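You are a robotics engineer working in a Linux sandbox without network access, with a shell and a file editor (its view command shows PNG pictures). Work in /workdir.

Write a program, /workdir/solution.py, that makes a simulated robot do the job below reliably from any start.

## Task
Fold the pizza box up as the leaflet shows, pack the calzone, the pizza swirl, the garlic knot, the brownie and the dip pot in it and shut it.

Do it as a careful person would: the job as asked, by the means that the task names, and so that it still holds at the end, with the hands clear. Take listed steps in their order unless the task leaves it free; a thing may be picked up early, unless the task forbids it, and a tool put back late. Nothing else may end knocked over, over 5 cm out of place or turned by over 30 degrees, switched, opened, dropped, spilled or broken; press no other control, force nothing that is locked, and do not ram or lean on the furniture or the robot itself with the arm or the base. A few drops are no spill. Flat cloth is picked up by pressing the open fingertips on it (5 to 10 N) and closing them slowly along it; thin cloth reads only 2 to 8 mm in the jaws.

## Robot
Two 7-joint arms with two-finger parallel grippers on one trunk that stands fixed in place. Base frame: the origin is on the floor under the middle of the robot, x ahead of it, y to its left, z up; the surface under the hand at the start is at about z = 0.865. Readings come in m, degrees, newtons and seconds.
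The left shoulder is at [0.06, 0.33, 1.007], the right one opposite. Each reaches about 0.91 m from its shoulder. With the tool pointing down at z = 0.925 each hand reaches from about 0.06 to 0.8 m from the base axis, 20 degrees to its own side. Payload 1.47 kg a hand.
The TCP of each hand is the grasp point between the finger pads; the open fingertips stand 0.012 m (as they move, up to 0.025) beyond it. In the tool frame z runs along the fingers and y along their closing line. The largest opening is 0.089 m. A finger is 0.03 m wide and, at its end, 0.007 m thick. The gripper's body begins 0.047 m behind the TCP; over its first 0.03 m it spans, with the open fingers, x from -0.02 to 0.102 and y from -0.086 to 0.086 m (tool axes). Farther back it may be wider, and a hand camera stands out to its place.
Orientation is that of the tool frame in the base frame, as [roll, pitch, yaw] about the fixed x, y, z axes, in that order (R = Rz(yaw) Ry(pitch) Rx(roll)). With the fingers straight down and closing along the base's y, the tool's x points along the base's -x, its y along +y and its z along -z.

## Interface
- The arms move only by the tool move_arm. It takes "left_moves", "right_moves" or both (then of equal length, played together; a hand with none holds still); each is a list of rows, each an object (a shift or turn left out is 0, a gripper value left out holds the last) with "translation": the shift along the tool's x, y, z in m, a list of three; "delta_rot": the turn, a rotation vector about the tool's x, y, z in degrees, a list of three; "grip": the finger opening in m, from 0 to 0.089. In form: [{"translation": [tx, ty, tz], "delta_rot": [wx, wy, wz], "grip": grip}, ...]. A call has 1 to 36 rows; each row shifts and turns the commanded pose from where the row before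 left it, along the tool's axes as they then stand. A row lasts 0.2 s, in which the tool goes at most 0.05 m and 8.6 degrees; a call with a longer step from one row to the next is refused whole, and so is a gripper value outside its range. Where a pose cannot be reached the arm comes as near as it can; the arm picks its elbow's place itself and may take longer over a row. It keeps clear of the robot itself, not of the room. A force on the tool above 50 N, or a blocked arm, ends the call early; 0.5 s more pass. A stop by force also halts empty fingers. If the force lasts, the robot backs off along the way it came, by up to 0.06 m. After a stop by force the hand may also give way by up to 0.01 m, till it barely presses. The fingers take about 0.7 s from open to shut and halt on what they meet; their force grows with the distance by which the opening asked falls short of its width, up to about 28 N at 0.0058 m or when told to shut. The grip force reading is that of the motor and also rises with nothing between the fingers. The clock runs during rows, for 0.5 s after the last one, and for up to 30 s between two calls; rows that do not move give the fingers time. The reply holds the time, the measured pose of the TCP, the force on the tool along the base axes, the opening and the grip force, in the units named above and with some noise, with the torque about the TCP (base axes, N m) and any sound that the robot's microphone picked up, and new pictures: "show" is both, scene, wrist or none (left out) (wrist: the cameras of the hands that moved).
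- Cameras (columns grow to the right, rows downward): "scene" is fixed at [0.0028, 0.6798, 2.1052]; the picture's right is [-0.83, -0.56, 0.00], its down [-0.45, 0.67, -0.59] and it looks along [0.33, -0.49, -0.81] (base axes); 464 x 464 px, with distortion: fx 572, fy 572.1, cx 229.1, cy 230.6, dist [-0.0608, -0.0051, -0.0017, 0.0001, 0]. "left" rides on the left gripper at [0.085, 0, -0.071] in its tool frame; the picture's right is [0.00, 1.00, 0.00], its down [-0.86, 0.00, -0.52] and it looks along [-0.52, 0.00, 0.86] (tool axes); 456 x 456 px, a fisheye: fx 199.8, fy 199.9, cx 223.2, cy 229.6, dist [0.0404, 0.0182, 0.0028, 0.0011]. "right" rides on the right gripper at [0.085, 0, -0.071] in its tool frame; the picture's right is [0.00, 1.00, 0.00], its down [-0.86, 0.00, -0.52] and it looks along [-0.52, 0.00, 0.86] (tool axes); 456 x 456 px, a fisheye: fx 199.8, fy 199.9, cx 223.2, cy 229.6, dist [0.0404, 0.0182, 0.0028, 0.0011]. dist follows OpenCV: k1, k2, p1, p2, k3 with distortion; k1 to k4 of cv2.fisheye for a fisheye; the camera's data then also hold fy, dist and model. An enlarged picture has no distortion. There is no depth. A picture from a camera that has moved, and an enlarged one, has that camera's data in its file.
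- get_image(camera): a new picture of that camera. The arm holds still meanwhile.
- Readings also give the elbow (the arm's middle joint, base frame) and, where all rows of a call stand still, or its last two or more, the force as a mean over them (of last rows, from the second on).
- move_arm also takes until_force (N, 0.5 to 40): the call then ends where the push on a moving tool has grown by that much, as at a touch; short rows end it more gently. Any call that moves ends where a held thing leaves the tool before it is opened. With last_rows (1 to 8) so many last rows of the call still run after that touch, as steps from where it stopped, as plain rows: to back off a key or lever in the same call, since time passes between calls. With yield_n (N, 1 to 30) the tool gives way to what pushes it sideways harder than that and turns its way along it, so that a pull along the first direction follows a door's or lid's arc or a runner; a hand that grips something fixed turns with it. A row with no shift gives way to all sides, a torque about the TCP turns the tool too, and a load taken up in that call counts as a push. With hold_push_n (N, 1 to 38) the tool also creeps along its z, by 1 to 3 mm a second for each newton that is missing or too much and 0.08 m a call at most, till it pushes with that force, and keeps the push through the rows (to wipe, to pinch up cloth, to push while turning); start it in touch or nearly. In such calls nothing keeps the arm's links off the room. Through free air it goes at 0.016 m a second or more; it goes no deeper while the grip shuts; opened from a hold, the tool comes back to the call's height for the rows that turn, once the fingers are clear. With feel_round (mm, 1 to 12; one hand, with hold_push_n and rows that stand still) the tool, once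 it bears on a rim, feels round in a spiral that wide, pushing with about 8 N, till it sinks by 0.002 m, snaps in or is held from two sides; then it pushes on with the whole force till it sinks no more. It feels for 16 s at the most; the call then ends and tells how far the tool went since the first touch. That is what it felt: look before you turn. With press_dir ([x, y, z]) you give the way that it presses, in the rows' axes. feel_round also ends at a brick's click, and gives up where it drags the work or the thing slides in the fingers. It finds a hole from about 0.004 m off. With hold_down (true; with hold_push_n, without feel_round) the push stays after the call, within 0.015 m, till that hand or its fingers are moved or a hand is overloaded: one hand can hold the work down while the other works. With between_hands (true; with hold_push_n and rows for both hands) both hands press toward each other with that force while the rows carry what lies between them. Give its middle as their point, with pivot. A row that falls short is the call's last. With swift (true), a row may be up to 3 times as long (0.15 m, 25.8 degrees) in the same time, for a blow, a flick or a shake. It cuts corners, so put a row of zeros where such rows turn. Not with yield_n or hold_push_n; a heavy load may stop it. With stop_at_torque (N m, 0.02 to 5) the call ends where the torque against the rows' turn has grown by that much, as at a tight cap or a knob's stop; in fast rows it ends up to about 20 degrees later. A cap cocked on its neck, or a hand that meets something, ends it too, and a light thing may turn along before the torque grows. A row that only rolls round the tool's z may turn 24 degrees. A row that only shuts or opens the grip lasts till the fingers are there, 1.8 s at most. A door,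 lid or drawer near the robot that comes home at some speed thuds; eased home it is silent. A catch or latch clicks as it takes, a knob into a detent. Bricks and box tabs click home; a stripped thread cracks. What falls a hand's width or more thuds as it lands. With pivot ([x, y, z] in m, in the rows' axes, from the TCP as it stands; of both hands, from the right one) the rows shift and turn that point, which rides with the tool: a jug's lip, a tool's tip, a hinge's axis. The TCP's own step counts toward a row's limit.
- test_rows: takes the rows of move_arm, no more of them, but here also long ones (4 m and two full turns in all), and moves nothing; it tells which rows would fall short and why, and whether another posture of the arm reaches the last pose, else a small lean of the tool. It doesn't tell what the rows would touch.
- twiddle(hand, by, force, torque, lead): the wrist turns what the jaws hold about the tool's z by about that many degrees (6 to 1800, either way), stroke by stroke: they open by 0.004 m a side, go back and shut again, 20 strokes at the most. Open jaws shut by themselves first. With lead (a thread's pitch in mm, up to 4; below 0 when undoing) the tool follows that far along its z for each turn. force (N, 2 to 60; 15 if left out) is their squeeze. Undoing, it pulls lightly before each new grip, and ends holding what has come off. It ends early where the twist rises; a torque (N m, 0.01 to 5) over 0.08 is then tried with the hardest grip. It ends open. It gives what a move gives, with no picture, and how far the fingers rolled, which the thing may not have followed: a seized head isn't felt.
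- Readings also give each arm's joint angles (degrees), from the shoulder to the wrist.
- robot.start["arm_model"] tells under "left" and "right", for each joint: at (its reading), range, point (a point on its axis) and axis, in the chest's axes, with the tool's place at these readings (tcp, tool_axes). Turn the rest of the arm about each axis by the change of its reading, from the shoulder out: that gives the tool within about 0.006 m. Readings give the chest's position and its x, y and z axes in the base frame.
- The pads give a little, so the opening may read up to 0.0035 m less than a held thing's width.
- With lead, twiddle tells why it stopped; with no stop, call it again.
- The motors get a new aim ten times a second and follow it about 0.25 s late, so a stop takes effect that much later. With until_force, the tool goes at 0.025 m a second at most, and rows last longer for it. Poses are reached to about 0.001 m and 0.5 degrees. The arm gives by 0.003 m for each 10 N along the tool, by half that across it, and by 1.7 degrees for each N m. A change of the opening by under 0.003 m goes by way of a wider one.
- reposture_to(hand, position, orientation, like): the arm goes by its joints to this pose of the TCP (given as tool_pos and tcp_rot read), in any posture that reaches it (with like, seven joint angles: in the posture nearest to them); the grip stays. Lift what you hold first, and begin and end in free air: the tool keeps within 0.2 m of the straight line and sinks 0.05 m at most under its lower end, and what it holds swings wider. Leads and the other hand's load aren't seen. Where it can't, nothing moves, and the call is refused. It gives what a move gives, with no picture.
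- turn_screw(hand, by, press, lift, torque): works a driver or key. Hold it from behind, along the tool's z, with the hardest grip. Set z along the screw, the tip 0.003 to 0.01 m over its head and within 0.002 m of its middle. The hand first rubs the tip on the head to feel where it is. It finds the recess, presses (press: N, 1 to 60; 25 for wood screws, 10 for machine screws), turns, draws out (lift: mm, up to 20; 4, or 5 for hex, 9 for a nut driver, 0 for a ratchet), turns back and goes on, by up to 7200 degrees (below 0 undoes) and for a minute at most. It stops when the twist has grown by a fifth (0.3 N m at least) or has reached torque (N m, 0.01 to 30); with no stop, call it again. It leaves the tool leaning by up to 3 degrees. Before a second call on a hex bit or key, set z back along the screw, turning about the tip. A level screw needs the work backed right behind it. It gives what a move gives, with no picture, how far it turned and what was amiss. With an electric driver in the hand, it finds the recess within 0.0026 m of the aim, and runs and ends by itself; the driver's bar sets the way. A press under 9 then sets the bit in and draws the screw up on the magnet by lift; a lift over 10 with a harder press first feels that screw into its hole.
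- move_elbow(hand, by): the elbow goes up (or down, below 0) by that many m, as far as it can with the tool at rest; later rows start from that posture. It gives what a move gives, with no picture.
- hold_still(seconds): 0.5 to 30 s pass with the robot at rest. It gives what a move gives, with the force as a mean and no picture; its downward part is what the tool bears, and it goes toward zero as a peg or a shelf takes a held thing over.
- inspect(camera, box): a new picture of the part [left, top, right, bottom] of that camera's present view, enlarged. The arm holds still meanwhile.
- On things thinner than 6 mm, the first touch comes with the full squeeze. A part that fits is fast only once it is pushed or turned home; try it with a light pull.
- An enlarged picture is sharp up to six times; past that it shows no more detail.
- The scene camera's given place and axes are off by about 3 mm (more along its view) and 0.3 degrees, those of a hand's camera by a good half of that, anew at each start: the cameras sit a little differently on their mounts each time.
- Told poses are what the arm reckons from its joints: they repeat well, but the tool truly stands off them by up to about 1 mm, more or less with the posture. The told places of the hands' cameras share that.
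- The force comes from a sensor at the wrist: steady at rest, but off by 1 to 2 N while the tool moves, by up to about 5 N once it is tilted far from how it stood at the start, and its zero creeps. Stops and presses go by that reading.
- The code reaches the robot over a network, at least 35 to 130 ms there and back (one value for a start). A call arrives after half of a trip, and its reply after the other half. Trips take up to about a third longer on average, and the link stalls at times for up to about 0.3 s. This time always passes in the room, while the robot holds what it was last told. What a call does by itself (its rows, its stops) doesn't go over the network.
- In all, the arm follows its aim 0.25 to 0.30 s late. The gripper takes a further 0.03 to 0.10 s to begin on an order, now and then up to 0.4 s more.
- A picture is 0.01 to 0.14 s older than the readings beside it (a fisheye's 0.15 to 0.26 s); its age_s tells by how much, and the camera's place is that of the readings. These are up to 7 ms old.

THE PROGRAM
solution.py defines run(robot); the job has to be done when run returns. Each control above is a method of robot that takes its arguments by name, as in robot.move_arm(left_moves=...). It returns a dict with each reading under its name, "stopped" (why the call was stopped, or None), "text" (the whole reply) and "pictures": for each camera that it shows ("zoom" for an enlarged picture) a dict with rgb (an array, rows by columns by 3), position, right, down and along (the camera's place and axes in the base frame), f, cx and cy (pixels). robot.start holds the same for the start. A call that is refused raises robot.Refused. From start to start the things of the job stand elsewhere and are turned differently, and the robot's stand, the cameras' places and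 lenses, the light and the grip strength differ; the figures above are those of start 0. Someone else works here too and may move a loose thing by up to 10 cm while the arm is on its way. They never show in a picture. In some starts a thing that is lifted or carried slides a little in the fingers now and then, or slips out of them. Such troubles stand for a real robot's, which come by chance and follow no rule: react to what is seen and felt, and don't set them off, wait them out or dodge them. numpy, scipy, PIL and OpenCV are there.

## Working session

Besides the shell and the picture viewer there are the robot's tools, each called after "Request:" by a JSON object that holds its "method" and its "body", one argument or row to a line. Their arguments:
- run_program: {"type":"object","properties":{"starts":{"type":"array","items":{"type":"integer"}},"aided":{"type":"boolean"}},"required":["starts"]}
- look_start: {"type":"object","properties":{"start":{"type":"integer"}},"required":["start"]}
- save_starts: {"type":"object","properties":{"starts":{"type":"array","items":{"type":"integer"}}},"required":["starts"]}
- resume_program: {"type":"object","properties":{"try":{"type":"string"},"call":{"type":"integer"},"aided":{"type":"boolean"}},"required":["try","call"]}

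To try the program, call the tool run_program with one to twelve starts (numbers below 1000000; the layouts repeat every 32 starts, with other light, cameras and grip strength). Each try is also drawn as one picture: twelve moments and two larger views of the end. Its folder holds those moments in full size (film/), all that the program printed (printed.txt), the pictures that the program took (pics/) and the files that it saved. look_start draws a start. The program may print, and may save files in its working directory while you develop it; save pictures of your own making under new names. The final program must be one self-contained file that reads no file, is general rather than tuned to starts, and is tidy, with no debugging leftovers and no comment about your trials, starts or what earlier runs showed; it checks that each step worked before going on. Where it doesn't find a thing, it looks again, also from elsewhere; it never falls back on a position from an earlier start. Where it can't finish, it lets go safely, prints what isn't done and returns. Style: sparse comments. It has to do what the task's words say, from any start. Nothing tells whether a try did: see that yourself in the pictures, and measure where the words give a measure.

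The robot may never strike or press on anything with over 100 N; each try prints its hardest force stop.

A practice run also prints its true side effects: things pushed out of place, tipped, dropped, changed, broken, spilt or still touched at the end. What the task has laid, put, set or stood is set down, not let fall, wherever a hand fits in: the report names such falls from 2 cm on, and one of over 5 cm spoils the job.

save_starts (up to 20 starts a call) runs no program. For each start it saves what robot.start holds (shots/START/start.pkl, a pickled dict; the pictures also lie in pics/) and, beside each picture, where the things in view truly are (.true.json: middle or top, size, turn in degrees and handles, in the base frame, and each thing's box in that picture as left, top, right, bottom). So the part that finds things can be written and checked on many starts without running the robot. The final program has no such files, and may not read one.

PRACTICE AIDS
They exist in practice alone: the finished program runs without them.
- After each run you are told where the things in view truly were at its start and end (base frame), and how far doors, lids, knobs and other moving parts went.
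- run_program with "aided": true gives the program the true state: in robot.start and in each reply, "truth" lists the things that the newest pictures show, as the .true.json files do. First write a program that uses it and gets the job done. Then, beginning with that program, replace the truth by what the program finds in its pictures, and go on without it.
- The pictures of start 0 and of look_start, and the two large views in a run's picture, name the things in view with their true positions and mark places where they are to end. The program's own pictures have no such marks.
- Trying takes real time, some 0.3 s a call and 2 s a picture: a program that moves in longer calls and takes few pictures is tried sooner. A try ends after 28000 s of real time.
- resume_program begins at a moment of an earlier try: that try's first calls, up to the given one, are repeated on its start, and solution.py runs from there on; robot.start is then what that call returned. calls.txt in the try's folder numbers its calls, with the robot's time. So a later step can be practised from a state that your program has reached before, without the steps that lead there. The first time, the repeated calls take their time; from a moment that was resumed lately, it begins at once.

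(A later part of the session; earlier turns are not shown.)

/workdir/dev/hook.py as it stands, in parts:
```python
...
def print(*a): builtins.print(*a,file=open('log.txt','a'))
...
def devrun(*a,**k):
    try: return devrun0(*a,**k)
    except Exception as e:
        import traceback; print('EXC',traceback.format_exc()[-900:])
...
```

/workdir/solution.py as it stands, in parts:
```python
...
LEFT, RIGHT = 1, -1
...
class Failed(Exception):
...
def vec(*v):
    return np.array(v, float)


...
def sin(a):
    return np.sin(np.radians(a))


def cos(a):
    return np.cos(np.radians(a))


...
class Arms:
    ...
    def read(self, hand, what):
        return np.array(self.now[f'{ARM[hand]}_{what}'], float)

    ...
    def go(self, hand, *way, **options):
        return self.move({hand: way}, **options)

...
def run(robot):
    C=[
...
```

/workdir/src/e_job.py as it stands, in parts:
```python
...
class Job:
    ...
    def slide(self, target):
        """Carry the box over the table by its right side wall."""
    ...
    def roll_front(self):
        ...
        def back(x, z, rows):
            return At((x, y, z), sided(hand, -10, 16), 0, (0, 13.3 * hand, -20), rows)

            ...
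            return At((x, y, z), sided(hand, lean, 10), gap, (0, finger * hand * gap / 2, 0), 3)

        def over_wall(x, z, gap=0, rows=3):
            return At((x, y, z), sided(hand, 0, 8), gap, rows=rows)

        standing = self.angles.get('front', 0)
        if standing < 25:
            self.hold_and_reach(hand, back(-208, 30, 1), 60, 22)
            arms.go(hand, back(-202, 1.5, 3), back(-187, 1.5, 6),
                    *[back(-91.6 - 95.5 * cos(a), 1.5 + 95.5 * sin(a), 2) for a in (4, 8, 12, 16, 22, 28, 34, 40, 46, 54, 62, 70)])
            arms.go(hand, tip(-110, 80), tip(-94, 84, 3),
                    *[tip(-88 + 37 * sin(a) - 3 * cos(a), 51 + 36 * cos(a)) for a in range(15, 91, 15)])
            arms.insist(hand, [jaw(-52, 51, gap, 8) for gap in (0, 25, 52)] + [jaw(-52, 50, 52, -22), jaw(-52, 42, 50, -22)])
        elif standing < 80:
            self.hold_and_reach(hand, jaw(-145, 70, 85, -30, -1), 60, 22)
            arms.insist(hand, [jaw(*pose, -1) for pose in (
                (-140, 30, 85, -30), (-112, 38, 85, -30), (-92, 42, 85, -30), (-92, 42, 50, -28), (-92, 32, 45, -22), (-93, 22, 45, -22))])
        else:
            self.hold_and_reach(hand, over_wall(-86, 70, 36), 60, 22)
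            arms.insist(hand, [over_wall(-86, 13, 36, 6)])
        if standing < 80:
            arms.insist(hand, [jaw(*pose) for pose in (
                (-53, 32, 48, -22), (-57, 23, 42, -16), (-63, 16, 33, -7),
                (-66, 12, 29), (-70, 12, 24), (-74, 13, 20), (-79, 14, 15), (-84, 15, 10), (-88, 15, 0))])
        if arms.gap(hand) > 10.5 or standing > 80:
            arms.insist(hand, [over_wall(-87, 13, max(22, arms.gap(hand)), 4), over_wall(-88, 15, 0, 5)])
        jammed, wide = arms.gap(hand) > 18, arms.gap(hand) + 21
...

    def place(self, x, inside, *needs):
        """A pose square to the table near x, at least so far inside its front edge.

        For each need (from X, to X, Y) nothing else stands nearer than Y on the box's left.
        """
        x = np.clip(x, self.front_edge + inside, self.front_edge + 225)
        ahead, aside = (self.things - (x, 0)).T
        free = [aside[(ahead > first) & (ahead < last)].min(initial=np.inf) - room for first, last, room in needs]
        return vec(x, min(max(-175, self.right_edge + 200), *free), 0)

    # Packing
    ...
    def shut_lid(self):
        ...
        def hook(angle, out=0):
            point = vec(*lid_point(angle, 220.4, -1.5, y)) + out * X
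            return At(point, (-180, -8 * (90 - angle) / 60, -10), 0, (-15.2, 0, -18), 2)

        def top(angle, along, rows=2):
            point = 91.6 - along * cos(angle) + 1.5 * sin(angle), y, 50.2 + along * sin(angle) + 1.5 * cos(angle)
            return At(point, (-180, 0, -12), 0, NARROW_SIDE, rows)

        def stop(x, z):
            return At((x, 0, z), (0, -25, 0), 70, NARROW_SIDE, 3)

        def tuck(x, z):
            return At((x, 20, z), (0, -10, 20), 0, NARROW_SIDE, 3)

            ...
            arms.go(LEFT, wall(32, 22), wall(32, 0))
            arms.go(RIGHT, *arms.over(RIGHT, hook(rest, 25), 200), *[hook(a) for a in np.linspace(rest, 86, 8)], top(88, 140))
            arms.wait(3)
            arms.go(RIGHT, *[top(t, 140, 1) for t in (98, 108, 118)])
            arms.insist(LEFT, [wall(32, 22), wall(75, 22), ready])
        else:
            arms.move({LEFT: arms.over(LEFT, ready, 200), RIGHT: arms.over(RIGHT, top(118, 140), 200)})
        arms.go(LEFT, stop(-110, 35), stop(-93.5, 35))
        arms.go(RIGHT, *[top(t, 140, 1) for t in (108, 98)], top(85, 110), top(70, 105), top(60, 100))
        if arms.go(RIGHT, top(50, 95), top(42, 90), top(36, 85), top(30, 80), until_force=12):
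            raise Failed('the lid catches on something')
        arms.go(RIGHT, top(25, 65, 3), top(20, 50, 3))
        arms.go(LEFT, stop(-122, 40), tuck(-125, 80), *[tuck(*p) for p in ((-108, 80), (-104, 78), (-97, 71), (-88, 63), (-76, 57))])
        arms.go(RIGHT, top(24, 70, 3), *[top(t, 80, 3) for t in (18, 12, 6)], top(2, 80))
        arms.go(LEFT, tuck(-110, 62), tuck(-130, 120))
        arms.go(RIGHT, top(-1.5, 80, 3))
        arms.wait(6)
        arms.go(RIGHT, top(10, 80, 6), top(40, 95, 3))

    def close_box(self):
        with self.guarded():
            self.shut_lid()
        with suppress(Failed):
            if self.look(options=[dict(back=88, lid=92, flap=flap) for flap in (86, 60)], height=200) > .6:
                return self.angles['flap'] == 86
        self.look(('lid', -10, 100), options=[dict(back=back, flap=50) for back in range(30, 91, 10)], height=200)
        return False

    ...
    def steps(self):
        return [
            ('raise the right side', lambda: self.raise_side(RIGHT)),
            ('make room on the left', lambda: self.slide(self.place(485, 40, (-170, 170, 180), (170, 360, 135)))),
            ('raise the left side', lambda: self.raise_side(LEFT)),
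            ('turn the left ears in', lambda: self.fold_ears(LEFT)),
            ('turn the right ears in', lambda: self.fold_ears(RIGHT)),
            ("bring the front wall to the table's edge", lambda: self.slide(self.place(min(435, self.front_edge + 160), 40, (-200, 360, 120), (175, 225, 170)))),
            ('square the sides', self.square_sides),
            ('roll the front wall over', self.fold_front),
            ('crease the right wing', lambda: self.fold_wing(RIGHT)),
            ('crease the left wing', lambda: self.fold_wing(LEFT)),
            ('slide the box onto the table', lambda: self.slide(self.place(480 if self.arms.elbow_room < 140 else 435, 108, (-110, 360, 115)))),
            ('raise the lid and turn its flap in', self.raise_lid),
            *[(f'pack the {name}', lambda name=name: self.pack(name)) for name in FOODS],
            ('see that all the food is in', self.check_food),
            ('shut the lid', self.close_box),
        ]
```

```bash
cd /workdir && cp -r src dev/src_064 && python3 - <<'E'
import re
p='src/e_job.py'; s=open(p).read()
def rep(a,b):
    global s
    assert s.count(a)==1,(s.count(a),a)
    s=s.replace(a,b)
rep("for flap in (86, 60)], height=200) > .6:","for flap in (86, 60)], height=200) > .64:")
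rep("""        arms.go(RIGHT, *[top(t, 140, 1) for t in (108, 98)], top(85, 110), top(70, 105), top(60, 100))
        if arms.go(RIGHT, top(50, 95), top(42, 90), top(36, 85), top(30, 80), until_force=12):
            raise Failed('the lid catches on something')
        arms.go(RIGHT, top(25, 65, 3), top(20, 50, 3))
        arms.go(LEFT, stop(-122, 40), tuck(-125, 80), *[tuck(*p) for p in ((-108, 80), (-104, 78), (-97, 71), (-88, 63), (-76, 57))])
""","""        try:
            arms.go(RIGHT, *[top(t, 140, 1) for t in (108, 98)], top(85, 110), top(70, 105), top(60, 100))
            if arms.go(RIGHT, top(50, 95), top(42, 90), top(36, 85), top(30, 80), until_force=12):
                raise Failed('the lid catches on something')
            arms.go(RIGHT, top(25, 65, 3), top(20, 50, 3))
        finally:
            arms.go(LEFT, stop(-122, 40), tuck(-125, 80))
        arms.go(LEFT, tuck(-108, 80), tuck(-104, 78), tuck(-97, 71), tuck(-88, 63), tuck(-76, 57))
""")
rep("""            arms.go(hand, back(-202, 1.5, 3), back(-187, 1.5, 6),
                    *[back(-91.6 - 95.5 * cos(a), 1.5 + 95.5 * sin(a), 2) for a in (4, 8, 12, 16, 22, 28, 34, 40, 46, 54, 62, 70)])
""","""            arc = [back(-91.6 - 95.5 * cos(a), 1.5 + 95.5 * sin(a), 2) for a in (4, 8, 12, *range(16, 47, 6), 54, 62, 70)]
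            arms.go(hand, back(-202, 1.5, 3), back(-187, 1.5, 6), *arc)
""")
rep("""                (-140, 30, 85, -30), (-112, 38, 85, -30), (-92, 42, 85, -30), (-92, 42, 50, -28), (-92, 32, 45, -22), (-93, 22, 45, -22))])
""","""                (-140, 30, 85, -30), (-112, 38, 85, -30), (-92, 42, 85, -30),
                (-92, 42, 50, -28), (-92, 32, 45, -22), (-93, 22, 45, -22))])
""")
rep("""    def place(self, x, inside, *needs):
        \"\"\"A pose square to the table near x, at least so far inside its front edge.

        For each need (from X, to X, Y) nothing else stands nearer than Y on the box's left.
        \"\"\"
        x = np.clip(x, self.front_edge + inside, self.front_edge + 225)
        ahead, aside = (self.things - (x, 0)).T
        free = [aside[(ahead > first) & (ahead < last)].min(initial=np.inf) - room for first, last, room in needs]
        return vec(x, min(max(-175, self.right_edge + 200), *free), 0)
""","""    def shift(self, x, inside, *needs):
        \"\"\"Slide the box square to the table near x, at least so far inside its front edge.

        For each need (from X, to X, Y) nothing else may stand nearer than Y on the box's left.
        \"\"\"
        x = np.clip(x, self.front_edge + inside, self.front_edge + 225)
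        ahead, aside = (self.things - (x, 0)).T
        free = [aside[(ahead > first) & (ahead < last)].min(initial=np.inf) - room for first, last, room in needs]
        return self.slide(vec(x, min(max(-175, self.right_edge + 200), *free), 0))
""")
rep("lambda: self.slide(self.place(485, 40, (-170, 170, 180), (170, 360, 135)))),","lambda: self.shift(485, 40, (-170, 170, 180), (170, 360, 135))),")
rep("""edge", lambda: self.slide(self.place(min(435, self.front_edge + 160), 40, (-200, 360, 120), (175, 225, 170)))),""",
"""edge",
             lambda: self.shift(min(435, self.front_edge + 160), 40, (-200, 360, 120), (175, 225, 170))),""")
rep("""table', lambda: self.slide(self.place(480 if self.arms.elbow_room < 140 else 435, 108, (-110, 360, 115)))),""",
"""table',
             lambda: self.shift(480 if self.arms.elbow_room < 140 else 435, 108, (-110, 360, 115))),""")
open(p,'w').write(s)
E
cat > mk <<'E'
#!/bin/bash
# ./mk 'devrun(robot,...)'  -> dev solution ; ./mk final -> final solution
cd /workdir
if [ "$1" = final ]; then python3 -c "
import glob
open('solution.py','w').write('\n\n\n'.join(open(f).read().strip('\n') for f in sorted(glob.glob('src/[a-z]_*.py')))+'\n')"; else
cat src/[a-y]_*.py dev/hook.py > solution.py
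if [ -f "$1" ]; then cat "$1" >> solution.py; else printf 'def run(robot):\n    %s\n' "$1" >> solution.py; fi; fi
python3 -m py_compile solution.py
E
./mk final && wc solution.py && awk 'length>125{print FNR": "length}' solution.py; python3 -m pyflakes solution.py 2>&1 | head; grep -n "place(" tools/*.py dev/*.py | head; python3 -c "print((4, 8, 12, *range(16, 47, 6), 54, 62, 70))"
```

```text
 1300  7812 61557 solution.py
773: 129
915: 127
1228: 126
python3.13: No module named pyflakes
tools/dry.py:3:for f in sorted(glob.glob('/workdir/src/[a-y]_*.py')): exec(compile(open(f).read().replace('- idle) > 5','- idle) > -1').replace('if z < 3:','if z < 30:'),f,'exec'))
tools/fd.py:11:        out.append(dict(tag=f[14:-4].replace('_start','/').replace('/spy','.'),s=s,d=d,support=a.get('support',12),win=(max(m[0]-sp,fe-10),min(m[0]+sp,fe+330),m[1]-sp,m[1]+sp),T=d['T']))
tools/lidj.py:11:    print(d.split('/')[-1].replace('_start','/').ljust(7),np.array(eval(fr))[:2],*[np.array(S[i]['right_joint angles']) for i in (2,3,10)],np.array(S[3]['right_elbow'])*1000,re.findall(r'wall(\d+)',seg)[:1])
tools/ortho.py:6:    c=json.load(open(f.replace('.png','.json')))
dev/f1.py:25:        aim=a.aims[LEFT]._replace(gap=None)
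dev/f1.py:26:        a.go(LEFT,aim._replace(tcp=aim.tcp+40*Z,rows=3)); shot()
dev/f1.py:28:        a.go(LEFT,aim._replace(rows=4)); a.go(LEFT,aim._replace(gap=w+14,rows=3),aim._replace(tcp=aim.tcp+60*Z,gap=w+14))
dev/fault.py:3:s=s.replace("            arms.go(RIGHT, *[top(t, 140, 1) for t in (98, 108, 118)])\n","            arms.go(RIGHT, *[top(t, 140, 1) for t in (98, 108, 118)])\n            FAULT(1)\n")
dev/fault.py:4:s=s.replace("        arms.go(RIGHT, top(25, 65, 3), top(20, 50, 3))\n","        arms.go(RIGHT, top(25, 65, 3), top(20, 50, 3))\n        FAULT(2)\n")
dev/fault.py:5:s=s.replace("        arms.wait(6)\n        arms.go(LEFT, *[flap(a) for a in (80","        FAULT(3)\n        arms.wait(6)\n        arms.go(LEFT, *[flap(a) for a in (80")
(4, 8, 12, 16, 22, 28, 34, 40, 46, 54, 62, 70)
```

Request:
{"method": "run_program", "body": {
  "starts": [100,101,102,103,104,105,106,107,108,109,110,111]
}}

```text
start 100: the program ran to its end; ended at 752 s after 309 calls; force stops 0; side effects: none; picture: runs/065_start100/film.png
truly, at the start (base frame, m): pizza box middle [0.513, -0.164, 0.866], turned -107.0 degrees; calzone middle [0.489, 0.097, 0.888], turned -174.0 degrees; pizza box inside top [0.514, -0.165, 0.868], turned -107.0 degrees; pizza swirl middle [0.442, 0.25, 0.886], turned 96.0 degrees; garlic knot middle [0.524, 0.25, 0.888], turned 96.0 degrees; brownie middle [0.527, 0.172, 0.887], turned 96.0 degrees; dip pot middle [0.445, 0.17, 0.888], turned 96.0 degrees; pizza box wall top middle [0.376, -0.123, 0.866], turned to -0.0 degrees (shut 90.0, open 0.0); pizza box inner wall middle [0.35, -0.115, 0.866], turned to -0.0 degrees (shut 90.0, open 0.0); pizza box front wall middle [0.402, -0.131, 0.866], turned to -0.0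 degrees (shut 90.0, open 0.0); pizza box left front ear middle [0.432, -0.025, 0.866], turned to -0.0 degrees (shut 90.0, open 0.0); pizza box right front ear middle [0.368, -0.236, 0.866], turned to -0.0 degrees (shut 90.0, open 0.0); pizza box left side middle [0.545, -0.058, 0.866], turned to 0.0 degrees (shut 90.0, open 0.0); pizza box right side middle [0.48, -0.27, 0.866], turned to 0.0 degrees (shut 90.0, open 0.0); serving board middle [0.487, 0.171, 0.871], turned 92.0 degrees; pizza box back wall middle [0.623, -0.198, 0.866], turned to -0.0 degrees (shut 90.0, open 0.0)
truly, at the end (base frame, m): pizza box left lid wing middle [0.452, -0.097, 0.893], turned to 93.0 degrees (shut 90.0, open 0.0); pizza box right lid wing middle [0.45, -0.259, 0.893], turned to 94.9 degrees (shut 90.0, open 0.0); pizza box right side middle [0.446, -0.264, 0.891], turned to 90.5 degrees (shut 90.0, open 0.0); pizza box left side middle [0.448, -0.092, 0.891], turned to 90.0 degrees (shut 90.0, open 0.0); pizza box lid middle [0.454, -0.178, 0.912], turned to 94.3 degrees (shut 90.0, open 0.0); pizza box wall top middle [0.358, -0.177, 0.915], turned to 84.2 degrees (shut 90.0, open 0.0); pizza box back wall middle [0.539, -0.179, 0.891], turned to 87.5 degrees (shut 90.0, open 0.0); pizza box lid flap middle [0.367, -0.177, 0.889], turned to 85.4 degrees (shut 90.0, open 0.0); pizza box inner wall middle [0.362, -0.177, 0.892], turned to 94.9 degrees (shut 90.0, open 0.0); pizza box front wall middle [0.355, -0.177, 0.891], turned to 89.4 degrees (shut 90.0, open 0.0); serving board middle [0.487, 0.171, 0.871], turned 92.0 degrees; slice of bread middle [0.695, 0.14, 0.893], turned -80.0 degrees; wooden board middle [0.785, 0.12, 0.876], turned -2.0 degrees
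truly, parts that move: pizza box wall top turns from 90 (shut) to 0 (open) degrees: -0 at the start, -0 to 92.7 on the way, 84.2 at the end; pizza box inner wall turns from 90 (shut) to 0 (open) degrees: -0 at the start, -0 to 109.4 on the way, 94.9 at the end; pizza box front wall turns from 90 (shut) to 0 (open) degrees: -0 at the start, -0 to 90.5 on the way, 89.4 at the end; pizza box left front ear turns from 90 (shut) to 0 (open) degrees: -0 at the start, -68.1 to 154.2 on the way, 89.6 at the end; pizza box right front ear turns from 90 (shut) to 0 (open) degrees: -0 at the start, -70.7 to 156.2 on the way, 89.6 at the end; pizza box left side turns from 90 (shut) to 0 (open) degrees: 0 at the start, 0 to 157.6 on the way, 90 at the end; pizza box right side turns from 90 (shut) to 0 (open) degrees: 0 at the start, 0 to 158.4 on the way, 90.5 at the end; pizza box back wall turns from 90 (shut) to 0 (open) degrees: -0 at the start, -0.2 to 90.5 on the way, 87.5 at the end
Not done: shut the lid

start 101: the program ran to its end; ended at 687 s after 299 calls; force stops 0; side effects: none; picture: runs/065_start101/film.png
truly, at the start (base frame, m): pizza box middle [0.434, -0.132, 0.866], turned -77.0 degrees; calzone middle [0.344, 0.267, 0.888], turned 5.0 degrees; pizza box inside top [0.436, -0.132, 0.868], turned -77.0 degrees; pizza swirl middle [0.387, 0.114, 0.886], turned -85.0 degrees; garlic knot middle [0.305, 0.115, 0.888], turned -85.0 degrees; brownie middle [0.304, 0.193, 0.887], turned -85.0 degrees; dip pot middle [0.386, 0.194, 0.888], turned -85.0 degrees; serving board middle [0.344, 0.193, 0.871], turned -89.0 degrees; slice of bread middle [0.595, 0.29, 0.893], turned -80.0 degrees; pizza box left side middle [0.409,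 -0.025, 0.866], turned to 0.0 degrees (shut 90.0, open 0.0); pizza box left front ear middle [0.295, -0.052, 0.866], turned to -0.0 degrees (shut 90.0, open 0.0); pizza box front wall middle [0.322, -0.159, 0.866], turned to -0.0 degrees (shut 90.0, open 0.0); pizza box wall top middle [0.295, -0.165, 0.866], turned to -0.0 degrees (shut 90.0, open 0.0); pizza box inner wall middle [0.269, -0.171, 0.866], turned to 0.0 degrees (shut 90.0, open 0.0); pizza box left back ear middle [0.521, 0.001, 0.866], turned to 0.0 degrees (shut 90.0, open 0.0); pizza box back wall middle [0.547, -0.106, 0.866], turned to -0.0 degrees (shut 90.0, open 0.0)
truly, at the end (base frame, m): pizza box right lid wing middle [0.472, -0.185, 0.893], turned to 94.4 degrees (shut 90.0, open 0.0); pizza box right side middle [0.468, -0.191, 0.891], turned to 90.0 degrees (shut 90.0, open 0.0); pizza box left lid wing middle [0.473, -0.024, 0.893], turned to 92.9 degrees (shut 90.0, open 0.0); pizza box left side middle [0.469, -0.018, 0.891], turned to 89.9 degrees (shut 90.0, open 0.0); pizza box lid middle [0.475, -0.105, 0.912], turned to 94.4 degrees (shut 90.0, open 0.0); pizza box wall top middle [0.38, -0.104, 0.915], turned to 86.6 degrees (shut 90.0, open 0.0); pizza box back wall middle [0.561, -0.105, 0.891], turned to 87.5 degrees (shut 90.0, open 0.0); pizza box lid flap middle [0.388, -0.104, 0.889], turned to 85.3 degrees (shut 90.0, open 0.0); pizza box inner wall middle [0.384, -0.104, 0.891], turned to 92.5 degrees (shut 90.0, open 0.0); pizza box front wall middle [0.376, -0.104, 0.891], turned to 89.4 degrees (shut 90.0, open 0.0); serving board middle [0.344, 0.193, 0.871], turned -89.0 degrees; slice of bread middle [0.595, 0.29, 0.893], turned -80.0 degrees; wooden board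 middle [0.685, 0.27, 0.876], turned -2.0 degrees; bread roll middle [0.745, 0.26, 0.91]
truly, parts that move: pizza box left side turns from 90 (shut) to 0 (open) degrees: 0 at the start, 0 to 158 on the way, 89.9 at the end; pizza box left front ear turns from 90 (shut) to 0 (open) degrees: -0 at the start, -69.6 to 155.7 on the way, 89.6 at the end; pizza box front wall turns from 90 (shut) to 0 (open) degrees: -0 at the start, -0 to 90.5 on the way, 89.4 at the end; pizza box wall top turns from 90 (shut) to 0 (open) degrees: -0 at the start, -0 to 92.1 on the way, 86.6 at the end; pizza box inner wall turns from 90 (shut) to 0 (open) degrees: 0 at the start, 0 to 109.6 on the way, 92.5 at the end; pizza box left back ear turns from 90 (shut) to 0 (open) degrees: 0 at the start, -69.6 to 152.8 on the way, 89.4 at the end; pizza box back wall turns from 90 (shut) to 0 (open) degrees: -0 at the start, -0.3 to 90.5 on the way, 87.5 at the end; pizza box right side turns from 90 (shut) to 0 (open) degrees: 0 at the start, 0 to 158.4 on the way, 90 at the end
Not done: shut the lid

start 102: the program ran to its end; ended at 683 s after 298 calls; force stops 0; side effects: none; picture: runs/065_start102/film.png
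truly, at the start (base frame, m): pizza box middle [0.528, -0.212, 0.866], turned -83.0 degrees; calzone middle [0.407, 0.019, 0.888], turned -173.0 degrees; pizza box inside top [0.53, -0.212, 0.868], turned -83.0 degrees; pizza swirl middle [0.358, 0.171, 0.886], turned 97.0 degrees; garlic knot middle [0.44, 0.173, 0.888], turned 97.0 degrees; brownie middle [0.444, 0.095, 0.887], turned 97.0 degrees; dip pot middle [0.362, 0.091, 0.888], turned 97.0 degrees; serving board middle [0.404, 0.093, 0.871], turned 93.0 degrees; pizza box inner wall middle [0.359, -0.232, 0.866], turned to 0.0 degrees (shut 90.0, open 0.0); pizza box wall top middle [0.386, -0.229, 0.866], turned to -0.0 degrees (shut 90.0, open 0.0); pizza box left front ear middle [0.399, -0.117, 0.866], turned to -0.0 degrees (shut 90.0, open 0.0); pizza box front wall middle [0.413, -0.226, 0.866], turned to -0.0 degrees (shut 90.0, open 0.0); pizza box left side middle [0.515, -0.102, 0.866], turned to 0.0 degrees (shut 90.0, open 0.0); pizza box right front ear middle [0.425, -0.336, 0.866], turned to -0.0 degrees (shut 90.0, open 0.0); pizza box right side middle [0.541, -0.322, 0.866], turned to 0.0 degrees (shut 90.0, open 0.0); slice of bread middle [0.645, 0.14, 0.893], turned -80.0 degrees
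truly, at the end (base frame, m): pizza box left lid wing middle [0.443, -0.097, 0.893], turned to 92.8 degrees (shut 90.0, open 0.0); pizza box right lid wing middle [0.431, -0.259, 0.893], turned to 94.0 degrees (shut 90.0, open 0.0); pizza box left side middle [0.439, -0.092, 0.891], turned to 90.0 degrees (shut 90.0, open 0.0); pizza box right side middle [0.426, -0.263, 0.891], turned to 91.4 degrees (shut 90.0, open 0.0); pizza box lid middle [0.44, -0.178, 0.912], turned to 94.2 degrees (shut 90.0, open 0.0); pizza box wall top middle [0.344, -0.171, 0.915], turned to 82.7 degrees (shut 90.0, open 0.0); pizza box back wall middle [0.525, -0.185, 0.891], turned to 87.5 degrees (shut 90.0, open 0.0); pizza box lid flap middle [0.353, -0.172, 0.89], turned to 85.5 degrees (shut 90.0, open 0.0); pizza box inner wall middle [0.348, -0.171, 0.892], turned to 96.3 degrees (shut 90.0, open 0.0); pizza box front wall middle [0.341, -0.171, 0.891], turned to 89.5 degrees (shut 90.0, open 0.0); serving board middle [0.404, 0.093, 0.871], turned 93.0 degrees; slice of bread middle [0.645, 0.14, 0.893], turned -80.0 degrees; wooden board middle [0.735, 0.12, 0.876], turned -2.0 degrees; bread roll middle [0.795, 0.11, 0.91]
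truly, parts that move: pizza box inner wall turns from 90 (shut) to 0 (open) degrees: 0 at the start, 0 to 109.2 on the way, 96.3 at the end; pizza box wall top turns from 90 (shut) to 0 (open) degrees: -0 at the start, -0 to 93 on the way, 82.7 at the end; pizza box left front ear turns from 90 (shut) to 0 (open) degrees: -0 at the start, -68.1 to 156.3 on the way, 89.6 at the end; pizza box front wall turns from 90 (shut) to 0 (open) degrees: -0 at the start, -0 to 90.5 on the way, 89.5 at the end; pizza box left side turns from 90 (shut) to 0 (open) degrees: 0 at the start, 0 to 157.6 on the way, 90 at the end; pizza box right front ear turns from 90 (shut) to 0 (open) degrees: -0 at the start, -69.9 to 158.5 on the way, 89.6 at the end; pizza box right side turns from 90 (shut) to 0 (open) degrees: 0 at the start, 0 to 158.1 on the way, 91.4 at the end; pizza box left back ear turns from 90 (shut) to 0 (open) degrees: 0 at the start, -68 to 153.1 on the way, 89.4 at the end
Not done: shut the lid

start 103: the program ran to its end; ended at 688 s after 327 calls; force stops 0; side effects: none; picture: runs/065_start103/film.png
truly, at the start (base frame, m): pizza box middle [0.4, -0.161, 0.866], turned -59.0 degrees; calzone middle [0.393, 0.297, 0.888], turned 2.0 degrees; pizza box inside top [0.401, -0.16, 0.868], turned -59.0 degrees; pizza swirl middle [0.428, 0.141, 0.886], turned -88.0 degrees; garlic knot middle [0.347, 0.146, 0.888], turned -88.0 degrees; brownie middle [0.35, 0.224, 0.887], turned -88.0 degrees; dip pot middle [0.432, 0.221, 0.888], turned -88.0 degrees; pizza box left side middle [0.343, -0.066, 0.866], turned to 0.0 degrees (shut 90.0, open 0.0); pizza box left back ear middle [0.441, -0.007, 0.866], turned to 0.0 degrees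 (shut 90.0, open 0.0); kitchen scale tare button middle [0.525, 0.601, 0.884], slid to -0.0 (shut 0.0, open 0.002); pizza box back wall middle [0.499, -0.101, 0.866], turned to -0.0 degrees (shut 90.0, open 0.0); pizza box left lid wing middle [0.544, 0.044, 0.866], turned to 0.0 degrees (shut 90.0, open 0.0); pizza box left front ear middle [0.242, -0.127, 0.866], turned to -0.0 degrees (shut 90.0, open 0.0); pizza box lid middle [0.594, -0.044, 0.866], turned to 0.0 degrees (shut 90.0, open 0.0); pizza box front wall middle [0.301, -0.221, 0.866], turned to -0.0 degrees (shut 90.0, open 0.0); pizza box wall top middle [0.277, -0.235, 0.866], turned to -0.0 degrees (shut 90.0, open 0.0)
truly, at the end (base frame, m): pizza box right lid wing middle [0.435, -0.231, 0.892], turned to 96.3 degrees (shut 90.0, open 0.0); pizza box left lid wing middle [0.436, -0.071, 0.892], turned to 94.3 degrees (shut 90.0, open 0.0); pizza box right side middle [0.43, -0.238, 0.891], turned to 89.9 degrees (shut 90.0, open 0.0); pizza box left side middle [0.431, -0.065, 0.891], turned to 89.9 degrees (shut 90.0, open 0.0); pizza box lid middle [0.438, -0.152, 0.911], turned to 94.6 degrees (shut 90.0, open 0.0); pizza box wall top middle [0.342, -0.151, 0.915], turned to 85.3 degrees (shut 90.0, open 0.0); pizza box back wall middle [0.523, -0.152, 0.891], turned to 87.5 degrees (shut 90.0, open 0.0); pizza box inner wall middle [0.346, -0.151, 0.891], turned to 93.8 degrees (shut 90.0, open 0.0); pizza box lid flap middle [0.351, -0.151, 0.888], turned to 85.1 degrees (shut 90.0, open 0.0); pizza box front wall middle [0.339, -0.151, 0.891], turned to 89.4 degrees (shut 90.0, open 0.0); serving board middle [0.39, 0.223, 0.871], turned -92.0 degrees; slice of bread middle [0.595,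 0.24, 0.893], turned -80.0 degrees; wooden board middle [0.685, 0.22, 0.876], turned -2.0 degrees; bread roll middle [0.745, 0.21, 0.91]
truly, parts that move: pizza box left side turns from 90 (shut) to 0 (open) degrees: 0 at the start, 0 to 158.2 on the way, 89.9 at the end; pizza box left back ear turns from 90 (shut) to 0 (open) degrees: 0 at the start, -70 to 152.6 on the way, 89.4 at the end; kitchen scale tare button slides from 0 (shut) to 2 (open) mm: -0 at the start, -0 to -0 on the way, -0 at the end; pizza box back wall turns from 90 (shut) to 0 (open) degrees: -0 at the start, -0.2 to 90.5 on the way, 87.5 at the end; pizza box left lid wing turns from 90 (shut) to 0 (open) degrees: 0 at the start, 0 to 158.9 on the way, 94.3 at the end; pizza box left front ear turns from 90 (shut) to 0 (open) degrees: -0 at the start, -70.1 to 153.9 on the way, 89.6 at the end; pizza box lid turns from 90 (shut) to 0 (open) degrees: 0 at the start, -0.9 to 94.7 on the way, 94.6 at the end; pizza box front wall turns from 90 (shut) to 0 (open) degrees: -0 at the start, -0 to 90.5 on the way, 89.4 at the end
The box is folded, packed and shut.

start 104: the program ran to its end; ended at 451 s after 183 calls; force stops 0; side effects: none; picture: runs/065_start104/film.png
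truly, at the start (base frame, m): pizza box middle [0.46, -0.071, 0.866], turned -89.0 degrees; calzone middle [0.336, 0.144, 0.888], turned 167.0 degrees; pizza box inside top [0.462, -0.071, 0.868], turned -89.0 degrees; pizza swirl middle [0.342, 0.303, 0.886], turned 77.0 degrees; garlic knot middle [0.42, 0.277, 0.888], turned 77.0 degrees; brownie middle [0.396, 0.202, 0.887], turned 77.0 degrees; dip pot middle [0.318, 0.227, 0.888], turned 77.0 degrees; serving board middle [0.358, 0.214, 0.871], turned 73.0 degrees; pizza box front wall middle [0.344, -0.073, 0.866], turned to -0.0 degrees (shut 90.0, open 0.0); pizza box left front ear middle [0.341, 0.038, 0.866], turned to -0.0 degrees (shut 90.0, open 0.0); pizza box wall top middle [0.317, -0.073, 0.866], turned to -0.0 degrees (shut 90.0, open 0.0); pizza box left side middle [0.459, 0.039, 0.866], turned to 0.0 degrees (shut 90.0, open 0.0); pizza box inner wall middle [0.29, -0.074, 0.866], turned to 0.0 degrees (shut 90.0, open 0.0); pizza box right front ear middle [0.344, -0.183, 0.866], turned to -0.0 degrees (shut 90.0, open 0.0); pizza box right side middle [0.462, -0.182, 0.866], turned to 0.0 degrees (shut 90.0, open 0.0); pizza box back wall middle [0.576, -0.07, 0.866], turned to -0.0 degrees (shut 90.0, open 0.0)
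truly, at the end (base frame, m): pizza box middle [0.435, -0.15, 0.866], turned -89.0 degrees; calzone middle [0.361, 0.057, 0.876], turned -147.0 degrees; pizza box inside top [0.437, -0.15, 0.868], turned -89.0 degrees; pizza swirl middle [0.342, 0.303, 0.886], turned 77.0 degrees; garlic knot middle [0.42, 0.277, 0.888], turned 77.0 degrees; brownie middle [0.396, 0.202, 0.887], turned 77.0 degrees; dip pot middle [0.318, 0.227, 0.888], turned 77.0 degrees; pizza box left side middle [0.433, -0.063, 0.891], turned to 89.9 degrees (shut 90.0, open 0.0); serving board middle [0.358, 0.214, 0.871], turned 73.0 degrees; pizza box wall top middle [0.347, -0.152, 0.915], turned to 86.1 degrees (shut 90.0, open 0.0); pizza box right side middle [0.437, -0.236, 0.891], turned to 89.9 degrees (shut 90.0, open 0.0); pizza box inner wall middle [0.35, -0.152, 0.891], turned to 93.0 degrees (shut 90.0, open 0.0); pizza box front wall middle [0.343, -0.152, 0.891], turned to 89.4 degrees (shut 90.0, open 0.0); pizza box left back ear middle [0.522, -0.089, 0.89], turned to 90.5 degrees (shut 90.0, open 0.0); pizza box right back ear middle [0.525, -0.208, 0.89], turned to 89.0 degrees (shut 90.0, open 0.0); pizza box right lid wing middle [0.641, -0.226, 0.948], turned to 95.8 degrees (shut 90.0, open 0.0)
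truly, parts that move: pizza box front wall turns from 90 (shut) to 0 (open) degrees: -0 at the start, -0 to 90.5 on the way, 89.4 at the end; pizza box left front ear turns from 90 (shut) to 0 (open) degrees: -0 at the start, -68.3 to 154.3 on the way, 89.6 at the end; pizza box wall top turns from 90 (shut) to 0 (open) degrees: -0 at the start, -0 to 91.5 on the way, 86.1 at the end; pizza box left side turns from 90 (shut) to 0 (open) degrees: 0 at the start, 0 to 157.6 on the way, 89.9 at the end; pizza box inner wall turns from 90 (shut) to 0 (open) degrees: 0 at the start, 0 to 109.6 on the way, 93 at the end; pizza box right front ear turns from 90 (shut) to 0 (open) degrees: -0 at the start, -72 to 154.8 on the way, 89.6 at the end; pizza box right side turns from 90 (shut) to 0 (open) degrees: 0 at the start, 0 to 158.8 on the way, 89.9 at the end; pizza box back wall turns from 90 (shut) to 0 (open) degrees: -0 at the start, -0.2 to 85.7 on the way, 28.7 at the end
Not done: pack the calzone, pack the pizza swirl, pack the garlic knot, pack the brownie, pack the dip pot, see that all the food is in, shut the lid

start 105: the program ran to its end; ended at 692 s after 303 calls; force stops 0; side effects: none; picture: runs/065_start105/film.png
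truly, at the start (base frame, m): pizza box middle [0.507, -0.07, 0.866], turned -82.0 degrees; calzone middle [0.394, 0.334, 0.888], turned 3.0 degrees; pizza box inside top [0.509, -0.07, 0.868], turned -82.0 degrees; pizza swirl middle [0.434, 0.18, 0.886], turned -87.0 degrees; garlic knot middle [0.352, 0.182, 0.888], turned -87.0 degrees; brownie middle [0.353, 0.26, 0.887], turned -87.0 degrees; dip pot middle [0.435, 0.26, 0.888], turned -87.0 degrees; pizza box front wall middle [0.392, -0.087, 0.866], turned to -0.0 degrees (shut 90.0, open 0.0); pizza box wall top middle [0.365, -0.091, 0.866], turned to -0.0 degrees (shut 90.0, open 0.0); serving board middle [0.393, 0.26, 0.871], turned -91.0 degrees; pizza box inner wall middle [0.339, -0.095, 0.866], turned to 0.0 degrees (shut 90.0, open 0.0); pizza box left front ear middle [0.375, 0.022, 0.866], turned to -0.0 degrees (shut 90.0, open 0.0); pizza box right front ear middle [0.407, -0.197, 0.866], turned to -0.0 degrees (shut 90.0, open 0.0); pizza box left side middle [0.491, 0.039, 0.866], turned to 0.0 degrees (shut 90.0, open 0.0); pizza box right side middle [0.523, -0.18, 0.866], turned to 0.0 degrees (shut 90.0, open 0.0); pizza box back wall middle [0.622, -0.054, 0.866], turned to -0.0 degrees (shut 90.0, open 0.0)
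truly, at the end (base frame, m): pizza box left lid wing middle [0.491, -0.018, 0.893], turned to 93.2 degrees (shut 90.0, open 0.0); pizza box right lid wing middle [0.489, -0.179, 0.893], turned to 94.7 degrees (shut 90.0, open 0.0); pizza box left side middle [0.486, -0.012, 0.891], turned to 89.9 degrees (shut 90.0, open 0.0); pizza box right side middle [0.485, -0.185, 0.891], turned to 89.9 degrees (shut 90.0, open 0.0); pizza box lid middle [0.493, -0.099, 0.912], turned to 94.3 degrees (shut 90.0, open 0.0); pizza box wall top middle [0.397, -0.098, 0.915], turned to 85.7 degrees (shut 90.0, open 0.0); pizza box back wall middle [0.578, -0.1, 0.891], turned to 87.5 degrees (shut 90.0, open 0.0); pizza box inner wall middle [0.401, -0.098, 0.891], turned to 93.4 degrees (shut 90.0, open 0.0); pizza box front wall middle [0.394, -0.098, 0.891], turned to 89.4 degrees (shut 90.0, open 0.0); serving board middle [0.393, 0.26, 0.871], turned -91.0 degrees; slice of bread middle [0.645, 0.29, 0.893], turned -80.0 degrees; wooden board middle [0.735, 0.27, 0.876], turned -2.0 degrees; bread roll middle [0.795, 0.26, 0.91]
truly, parts that move: pizza box front wall turns from 90 (shut) to 0 (open) degrees: -0 at the start, -0 to 90.5 on the way, 89.4 at the end; pizza box wall top turns from 90 (shut) to 0 (open) degrees: -0 at the start, -0 to 91.9 on the way, 85.7 at the end; pizza box inner wall turns from 90 (shut) to 0 (open) degrees: 0 at the start, 0 to 109 on the way, 93.4 at the end; pizza box left front ear turns from 90 (shut) to 0 (open) degrees: -0 at the start, -69.9 to 155.2 on the way, 89.6 at the end; pizza box right front ear turns from 90 (shut) to 0 (open) degrees: -0 at the start, -70.5 to 154.9 on the way, 89.6 at the end; pizza box left side turns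 from 90 (shut) to 0 (open) degrees: 0 at the start, 0 to 158.1 on the way, 89.9 at the end; pizza box right side turns from 90 (shut) to 0 (open) degrees: 0 at the start, 0 to 158.3 on the way, 89.9 at the end; pizza box back wall turns from 90 (shut) to 0 (open) degrees: -0 at the start, -0.2 to 90.5 on the way, 87.5 at the end
Not done: shut the lid

start 106: the program ran to its end; ended at 720 s after 308 calls; force stops 0; side effects: none; picture: runs/065_start106/film.png
truly, at the start (base frame, m): pizza box middle [0.481, -0.191, 0.866], turned -99.0 degrees; calzone middle [0.394, 0.072, 0.888], turned -162.0 degrees; pizza box inside top [0.482, -0.191, 0.868], turned -99.0 degrees; pizza swirl middle [0.318, 0.212, 0.886], turned 108.0 degrees; garlic knot middle [0.398, 0.23, 0.888], turned 108.0 degrees; brownie middle [0.416, 0.154, 0.887], turned 108.0 degrees; dip pot middle [0.337, 0.134, 0.888], turned 108.0 degrees; pizza box left front ear middle [0.382, -0.063, 0.866], turned to -0.0 degrees (shut 90.0, open 0.0); serving board middle [0.377, 0.144, 0.871], turned 104.0 degrees; pizza box front wall middle [0.366, -0.172, 0.866], turned to -0.0 degrees (shut 90.0, open 0.0); pizza box wall top middle [0.339, -0.168, 0.866], turned to -0.0 degrees (shut 90.0, open 0.0); pizza box left side middle [0.498, -0.081, 0.866], turned to 0.0 degrees (shut 90.0, open 0.0); pizza box inner wall middle [0.313, -0.163, 0.866], turned to 0.0 degrees (shut 90.0, open 0.0); pizza box right front ear middle [0.347, -0.281, 0.866], turned to -0.0 degrees (shut 90.0, open 0.0); pizza box left back ear middle [0.612, -0.1, 0.866], turned to 0.0 degrees (shut 90.0, open 0.0); slice of bread middle [0.595, 0.19, 0.893], turned -80.0 degrees
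truly, at the end (base frame, m): pizza box right lid wing middle [0.432, -0.26, 0.893], turned to 95.2 degrees (shut 90.0, open 0.0); pizza box left lid wing middle [0.433, -0.099, 0.893], turned to 93.5 degrees (shut 90.0, open 0.0); pizza box right side middle [0.428, -0.266, 0.891], turned to 89.9 degrees (shut 90.0, open 0.0); pizza box left side middle [0.428, -0.093, 0.891], turned to 91.4 degrees (shut 90.0, open 0.0); pizza box lid middle [0.435, -0.179, 0.912], turned to 94.2 degrees (shut 90.0, open 0.0); pizza box wall top middle [0.339, -0.179, 0.915], turned to 82.2 degrees (shut 90.0, open 0.0); pizza box back wall middle [0.521, -0.18, 0.891], turned to 87.5 degrees (shut 90.0, open 0.0); pizza box lid flap middle [0.348, -0.179, 0.89], turned to 85.5 degrees (shut 90.0, open 0.0); pizza box inner wall middle [0.343, -0.179, 0.892], turned to 96.8 degrees (shut 90.0, open 0.0); pizza box front wall middle [0.336, -0.179, 0.891], turned to 89.5 degrees (shut 90.0, open 0.0); serving board middle [0.377, 0.144, 0.871], turned 104.0 degrees; slice of bread middle [0.595, 0.19, 0.893], turned -80.0 degrees; wooden board middle [0.685, 0.17, 0.876], turned -2.0 degrees; bread roll middle [0.745, 0.16, 0.91]
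truly, parts that move: pizza box left front ear turns from 90 (shut) to 0 (open) degrees: -0 at the start, -61.7 to 161.1 on the way, 89.6 at the end; pizza box front wall turns from 90 (shut) to 0 (open) degrees: -0 at the start, -0 to 90.4 on the way, 89.5 at the end; pizza box wall top turns from 90 (shut) to 0 (open) degrees: -0 at the start, -0 to 89.1 on the way, 82.2 at the end; pizza box left side turns from 90 (shut) to 0 (open) degrees: 0 at the start, 0 to 155.6 on the way, 91.4 at the end; pizza box inner wall turns from 90 (shut) to 0 (open) degrees: 0 at the start, 0 to 109.8 on the way, 96.8 at the end; pizza box right front ear turns from 90 (shut) to 0 (open) degrees: -0 at the start, -70.5 to 154.2 on the way, 89.6 at the end; pizza box left back ear turns from 90 (shut) to 0 (open) degrees: 0 at the start, -61.7 to 156.9 on the way, 89.5 at the end; pizza box right side turns from 90 (shut) to 0 (open) degrees: 0 at the start, 0 to 158.3 on the way, 89.9 at the end
Not done: shut the lid

start 107: the program ran to its end; ended at 698 s after 297 calls; force stops 0; side effects: none; picture: runs/065_start107/film.png
truly, at the start (base frame, m): pizza box middle [0.474, -0.239, 0.866], turned -66.0 degrees; calzone middle [0.406, 0.126, 0.888], turned 2.0 degrees; pizza box inside top [0.475, -0.238, 0.868], turned -66.0 degrees; pizza swirl middle [0.442, -0.029, 0.886], turned -88.0 degrees; garlic knot middle [0.36, -0.024, 0.888], turned -88.0 degrees; brownie middle [0.363, 0.054, 0.887], turned -88.0 degrees; dip pot middle [0.445, 0.051, 0.888], turned -88.0 degrees; pizza box left front ear middle [0.322, -0.185, 0.866], turned to -0.0 degrees (shut 90.0, open 0.0); pizza box front wall middle [0.368, -0.285, 0.866], turned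 to -0.0 degrees (shut 90.0, open 0.0); pizza box wall top middle [0.343, -0.296, 0.866], turned to -0.0 degrees (shut 90.0, open 0.0); pizza box inner wall middle [0.318, -0.307, 0.866], turned to -0.0 degrees (shut 90.0, open 0.0); pizza box left side middle [0.429, -0.137, 0.866], turned to 0.0 degrees (shut 90.0, open 0.0); serving board middle [0.403, 0.053, 0.871], turned -92.0 degrees; pizza box right front ear middle [0.411, -0.387, 0.866], turned to -0.0 degrees (shut 90.0, open 0.0); pizza box left back ear middle [0.534, -0.091, 0.866], turned to 0.0 degrees (shut 90.0, open 0.0); pizza box right side middle [0.518, -0.34, 0.866], turned to 0.0 degrees (shut 90.0, open 0.0)
truly, at the end (base frame, m): pizza box right lid wing middle [0.436, -0.267, 0.893], turned to 94.1 degrees (shut 90.0, open 0.0); pizza box left lid wing middle [0.442, -0.106, 0.893], turned to 93.6 degrees (shut 90.0, open 0.0); pizza box right side middle [0.432, -0.273, 0.891], turned to 89.9 degrees (shut 90.0, open 0.0); pizza box left side middle [0.438, -0.1, 0.891], turned to 89.9 degrees (shut 90.0, open 0.0); pizza box lid middle [0.442, -0.187, 0.912], turned to 94.2 degrees (shut 90.0, open 0.0); pizza box wall top middle [0.346, -0.183, 0.915], turned to 83.3 degrees (shut 90.0, open 0.0); pizza box back wall middle [0.527, -0.19, 0.891], turned to 87.5 degrees (shut 90.0, open 0.0); pizza box inner wall middle [0.35, -0.184, 0.892], turned to 95.8 degrees (shut 90.0, open 0.0); pizza box front wall middle [0.343, -0.183, 0.891], turned to 89.4 degrees (shut 90.0, open 0.0); serving board middle [0.403, 0.053, 0.871], turned -92.0 degrees; slice of bread middle [0.645, 0.14, 0.893], turned -80.0 degrees; wooden board middle [0.735, 0.12, 0.876], turned -2.0 degrees; bread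 roll middle [0.795, 0.11, 0.91]
truly, parts that move: pizza box left front ear turns from 90 (shut) to 0 (open) degrees: -0 at the start, -63.9 to 155.8 on the way, 89.6 at the end; pizza box front wall turns from 90 (shut) to 0 (open) degrees: -0 at the start, -0 to 90.5 on the way, 89.4 at the end; pizza box wall top turns from 90 (shut) to 0 (open) degrees: -0 at the start, -0 to 92 on the way, 83.3 at the end; pizza box inner wall turns from 90 (shut) to 0 (open) degrees: -0 at the start, -0 to 110.1 on the way, 95.8 at the end; pizza box left side turns from 90 (shut) to 0 (open) degrees: 0 at the start, 0 to 156.4 on the way, 89.9 at the end; pizza box right front ear turns from 90 (shut) to 0 (open) degrees: -0 at the start, -71.9 to 155.8 on the way, 89.6 at the end; pizza box left back ear turns from 90 (shut) to 0 (open) degrees: 0 at the start, -63.9 to 152.3 on the way, 89.4 at the end; pizza box right side turns from 90 (shut) to 0 (open) degrees: 0 at the start, 0 to 158.8 on the way, 89.9 at the end
Not done: shut the lid

start 108: the program ran to its end; ended at 661 s after 293 calls; force stops 0; side effects: none; picture: runs/065_start108/film.png
truly, at the start (base frame, m): pizza box middle [0.551, -0.32, 0.866], turned -75.0 degrees; calzone middle [0.5, 0.069, 0.888], turned 19.0 degrees; pizza box inside top [0.552, -0.32, 0.868], turned -75.0 degrees; pizza swirl middle [0.58, -0.068, 0.886], turned -71.0 degrees; garlic knot middle [0.501, -0.088, 0.888], turned -71.0 degrees; brownie middle [0.48, -0.012, 0.887], turned -71.0 degrees; dip pot middle [0.56, 0.009, 0.888], turned -71.0 degrees; pizza box left front ear middle [0.409, -0.243, 0.866], turned to -0.0 degrees (shut 90.0, open 0.0); pizza box inner wall middle [0.386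, -0.363, 0.866], turned to -0.0 degrees (shut 90.0, open 0.0); pizza box wall top middle [0.412, -0.356, 0.866], turned to -0.0 degrees (shut 90.0, open 0.0); pizza box front wall middle [0.439, -0.349, 0.866], turned to -0.0 degrees (shut 90.0, open 0.0); pizza box left side middle [0.523, -0.213, 0.866], turned to 0.0 degrees (shut 90.0, open 0.0); pizza box right front ear middle [0.465, -0.457, 0.866], turned to -0.0 degrees (shut 90.0, open 0.0); serving board middle [0.519, -0.002, 0.871], turned -75.0 degrees; pizza box right side middle [0.578, -0.427, 0.866], turned to 0.0 degrees (shut 90.0, open 0.0); pizza box left back ear middle [0.634, -0.184, 0.866], turned to 0.0 degrees (shut 90.0, open 0.0)
truly, at the end (base frame, m): pizza box right lid wing middle [0.494, -0.331, 0.893], turned to 95.6 degrees (shut 90.0, open 0.0); pizza box left lid wing middle [0.497, -0.171, 0.893], turned to 94.3 degrees (shut 90.0, open 0.0); pizza box right side middle [0.49, -0.338, 0.891], turned to 89.9 degrees (shut 90.0, open 0.0); pizza box left side middle [0.493, -0.165, 0.891], turned to 91.2 degrees (shut 90.0, open 0.0); pizza box lid middle [0.498, -0.251, 0.912], turned to 94.2 degrees (shut 90.0, open 0.0); pizza box wall top middle [0.403, -0.249, 0.915], turned to 82.7 degrees (shut 90.0, open 0.0); pizza box back wall middle [0.584, -0.253, 0.891], turned to 87.5 degrees (shut 90.0, open 0.0); pizza box inner wall middle [0.407, -0.249, 0.892], turned to 96.4 degrees (shut 90.0, open 0.0); pizza box front wall middle [0.4, -0.249, 0.891], turned to 89.5 degrees (shut 90.0, open 0.0); serving board middle [0.519, -0.002, 0.871], turned -75.0 degrees; slice of bread middle [0.745, 0.09, 0.893], turned -80.0 degrees; wooden board middle [0.835, 0.07, 0.876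], turned -2.0 degrees
truly, parts that move: pizza box left front ear turns from 90 (shut) to 0 (open) degrees: -0 at the start, -58.9 to 172 on the way, 89.6 at the end; pizza box inner wall turns from 90 (shut) to 0 (open) degrees: -0 at the start, -0 to 107.6 on the way, 96.4 at the end; pizza box wall top turns from 90 (shut) to 0 (open) degrees: -0 at the start, -0 to 92.6 on the way, 82.7 at the end; pizza box front wall turns from 90 (shut) to 0 (open) degrees: -0 at the start, -0 to 90.7 on the way, 89.5 at the end; pizza box left side turns from 90 (shut) to 0 (open) degrees: 0 at the start, 0 to 154.8 on the way, 91.2 at the end; pizza box right front ear turns from 90 (shut) to 0 (open) degrees: -0 at the start, -68.4 to 156.1 on the way, 89.6 at the end; pizza box right side turns from 90 (shut) to 0 (open) degrees: 0 at the start, 0 to 157.7 on the way, 89.9 at the end; pizza box left back ear turns from 90 (shut) to 0 (open) degrees: 0 at the start, -58.8 to 167 on the way, 89.5 at the end
The box is folded, packed and shut.

start 109: the program ran to its end; ended at 704 s after 297 calls; force stops 0; side effects: none; picture: runs/065_start109/film.png
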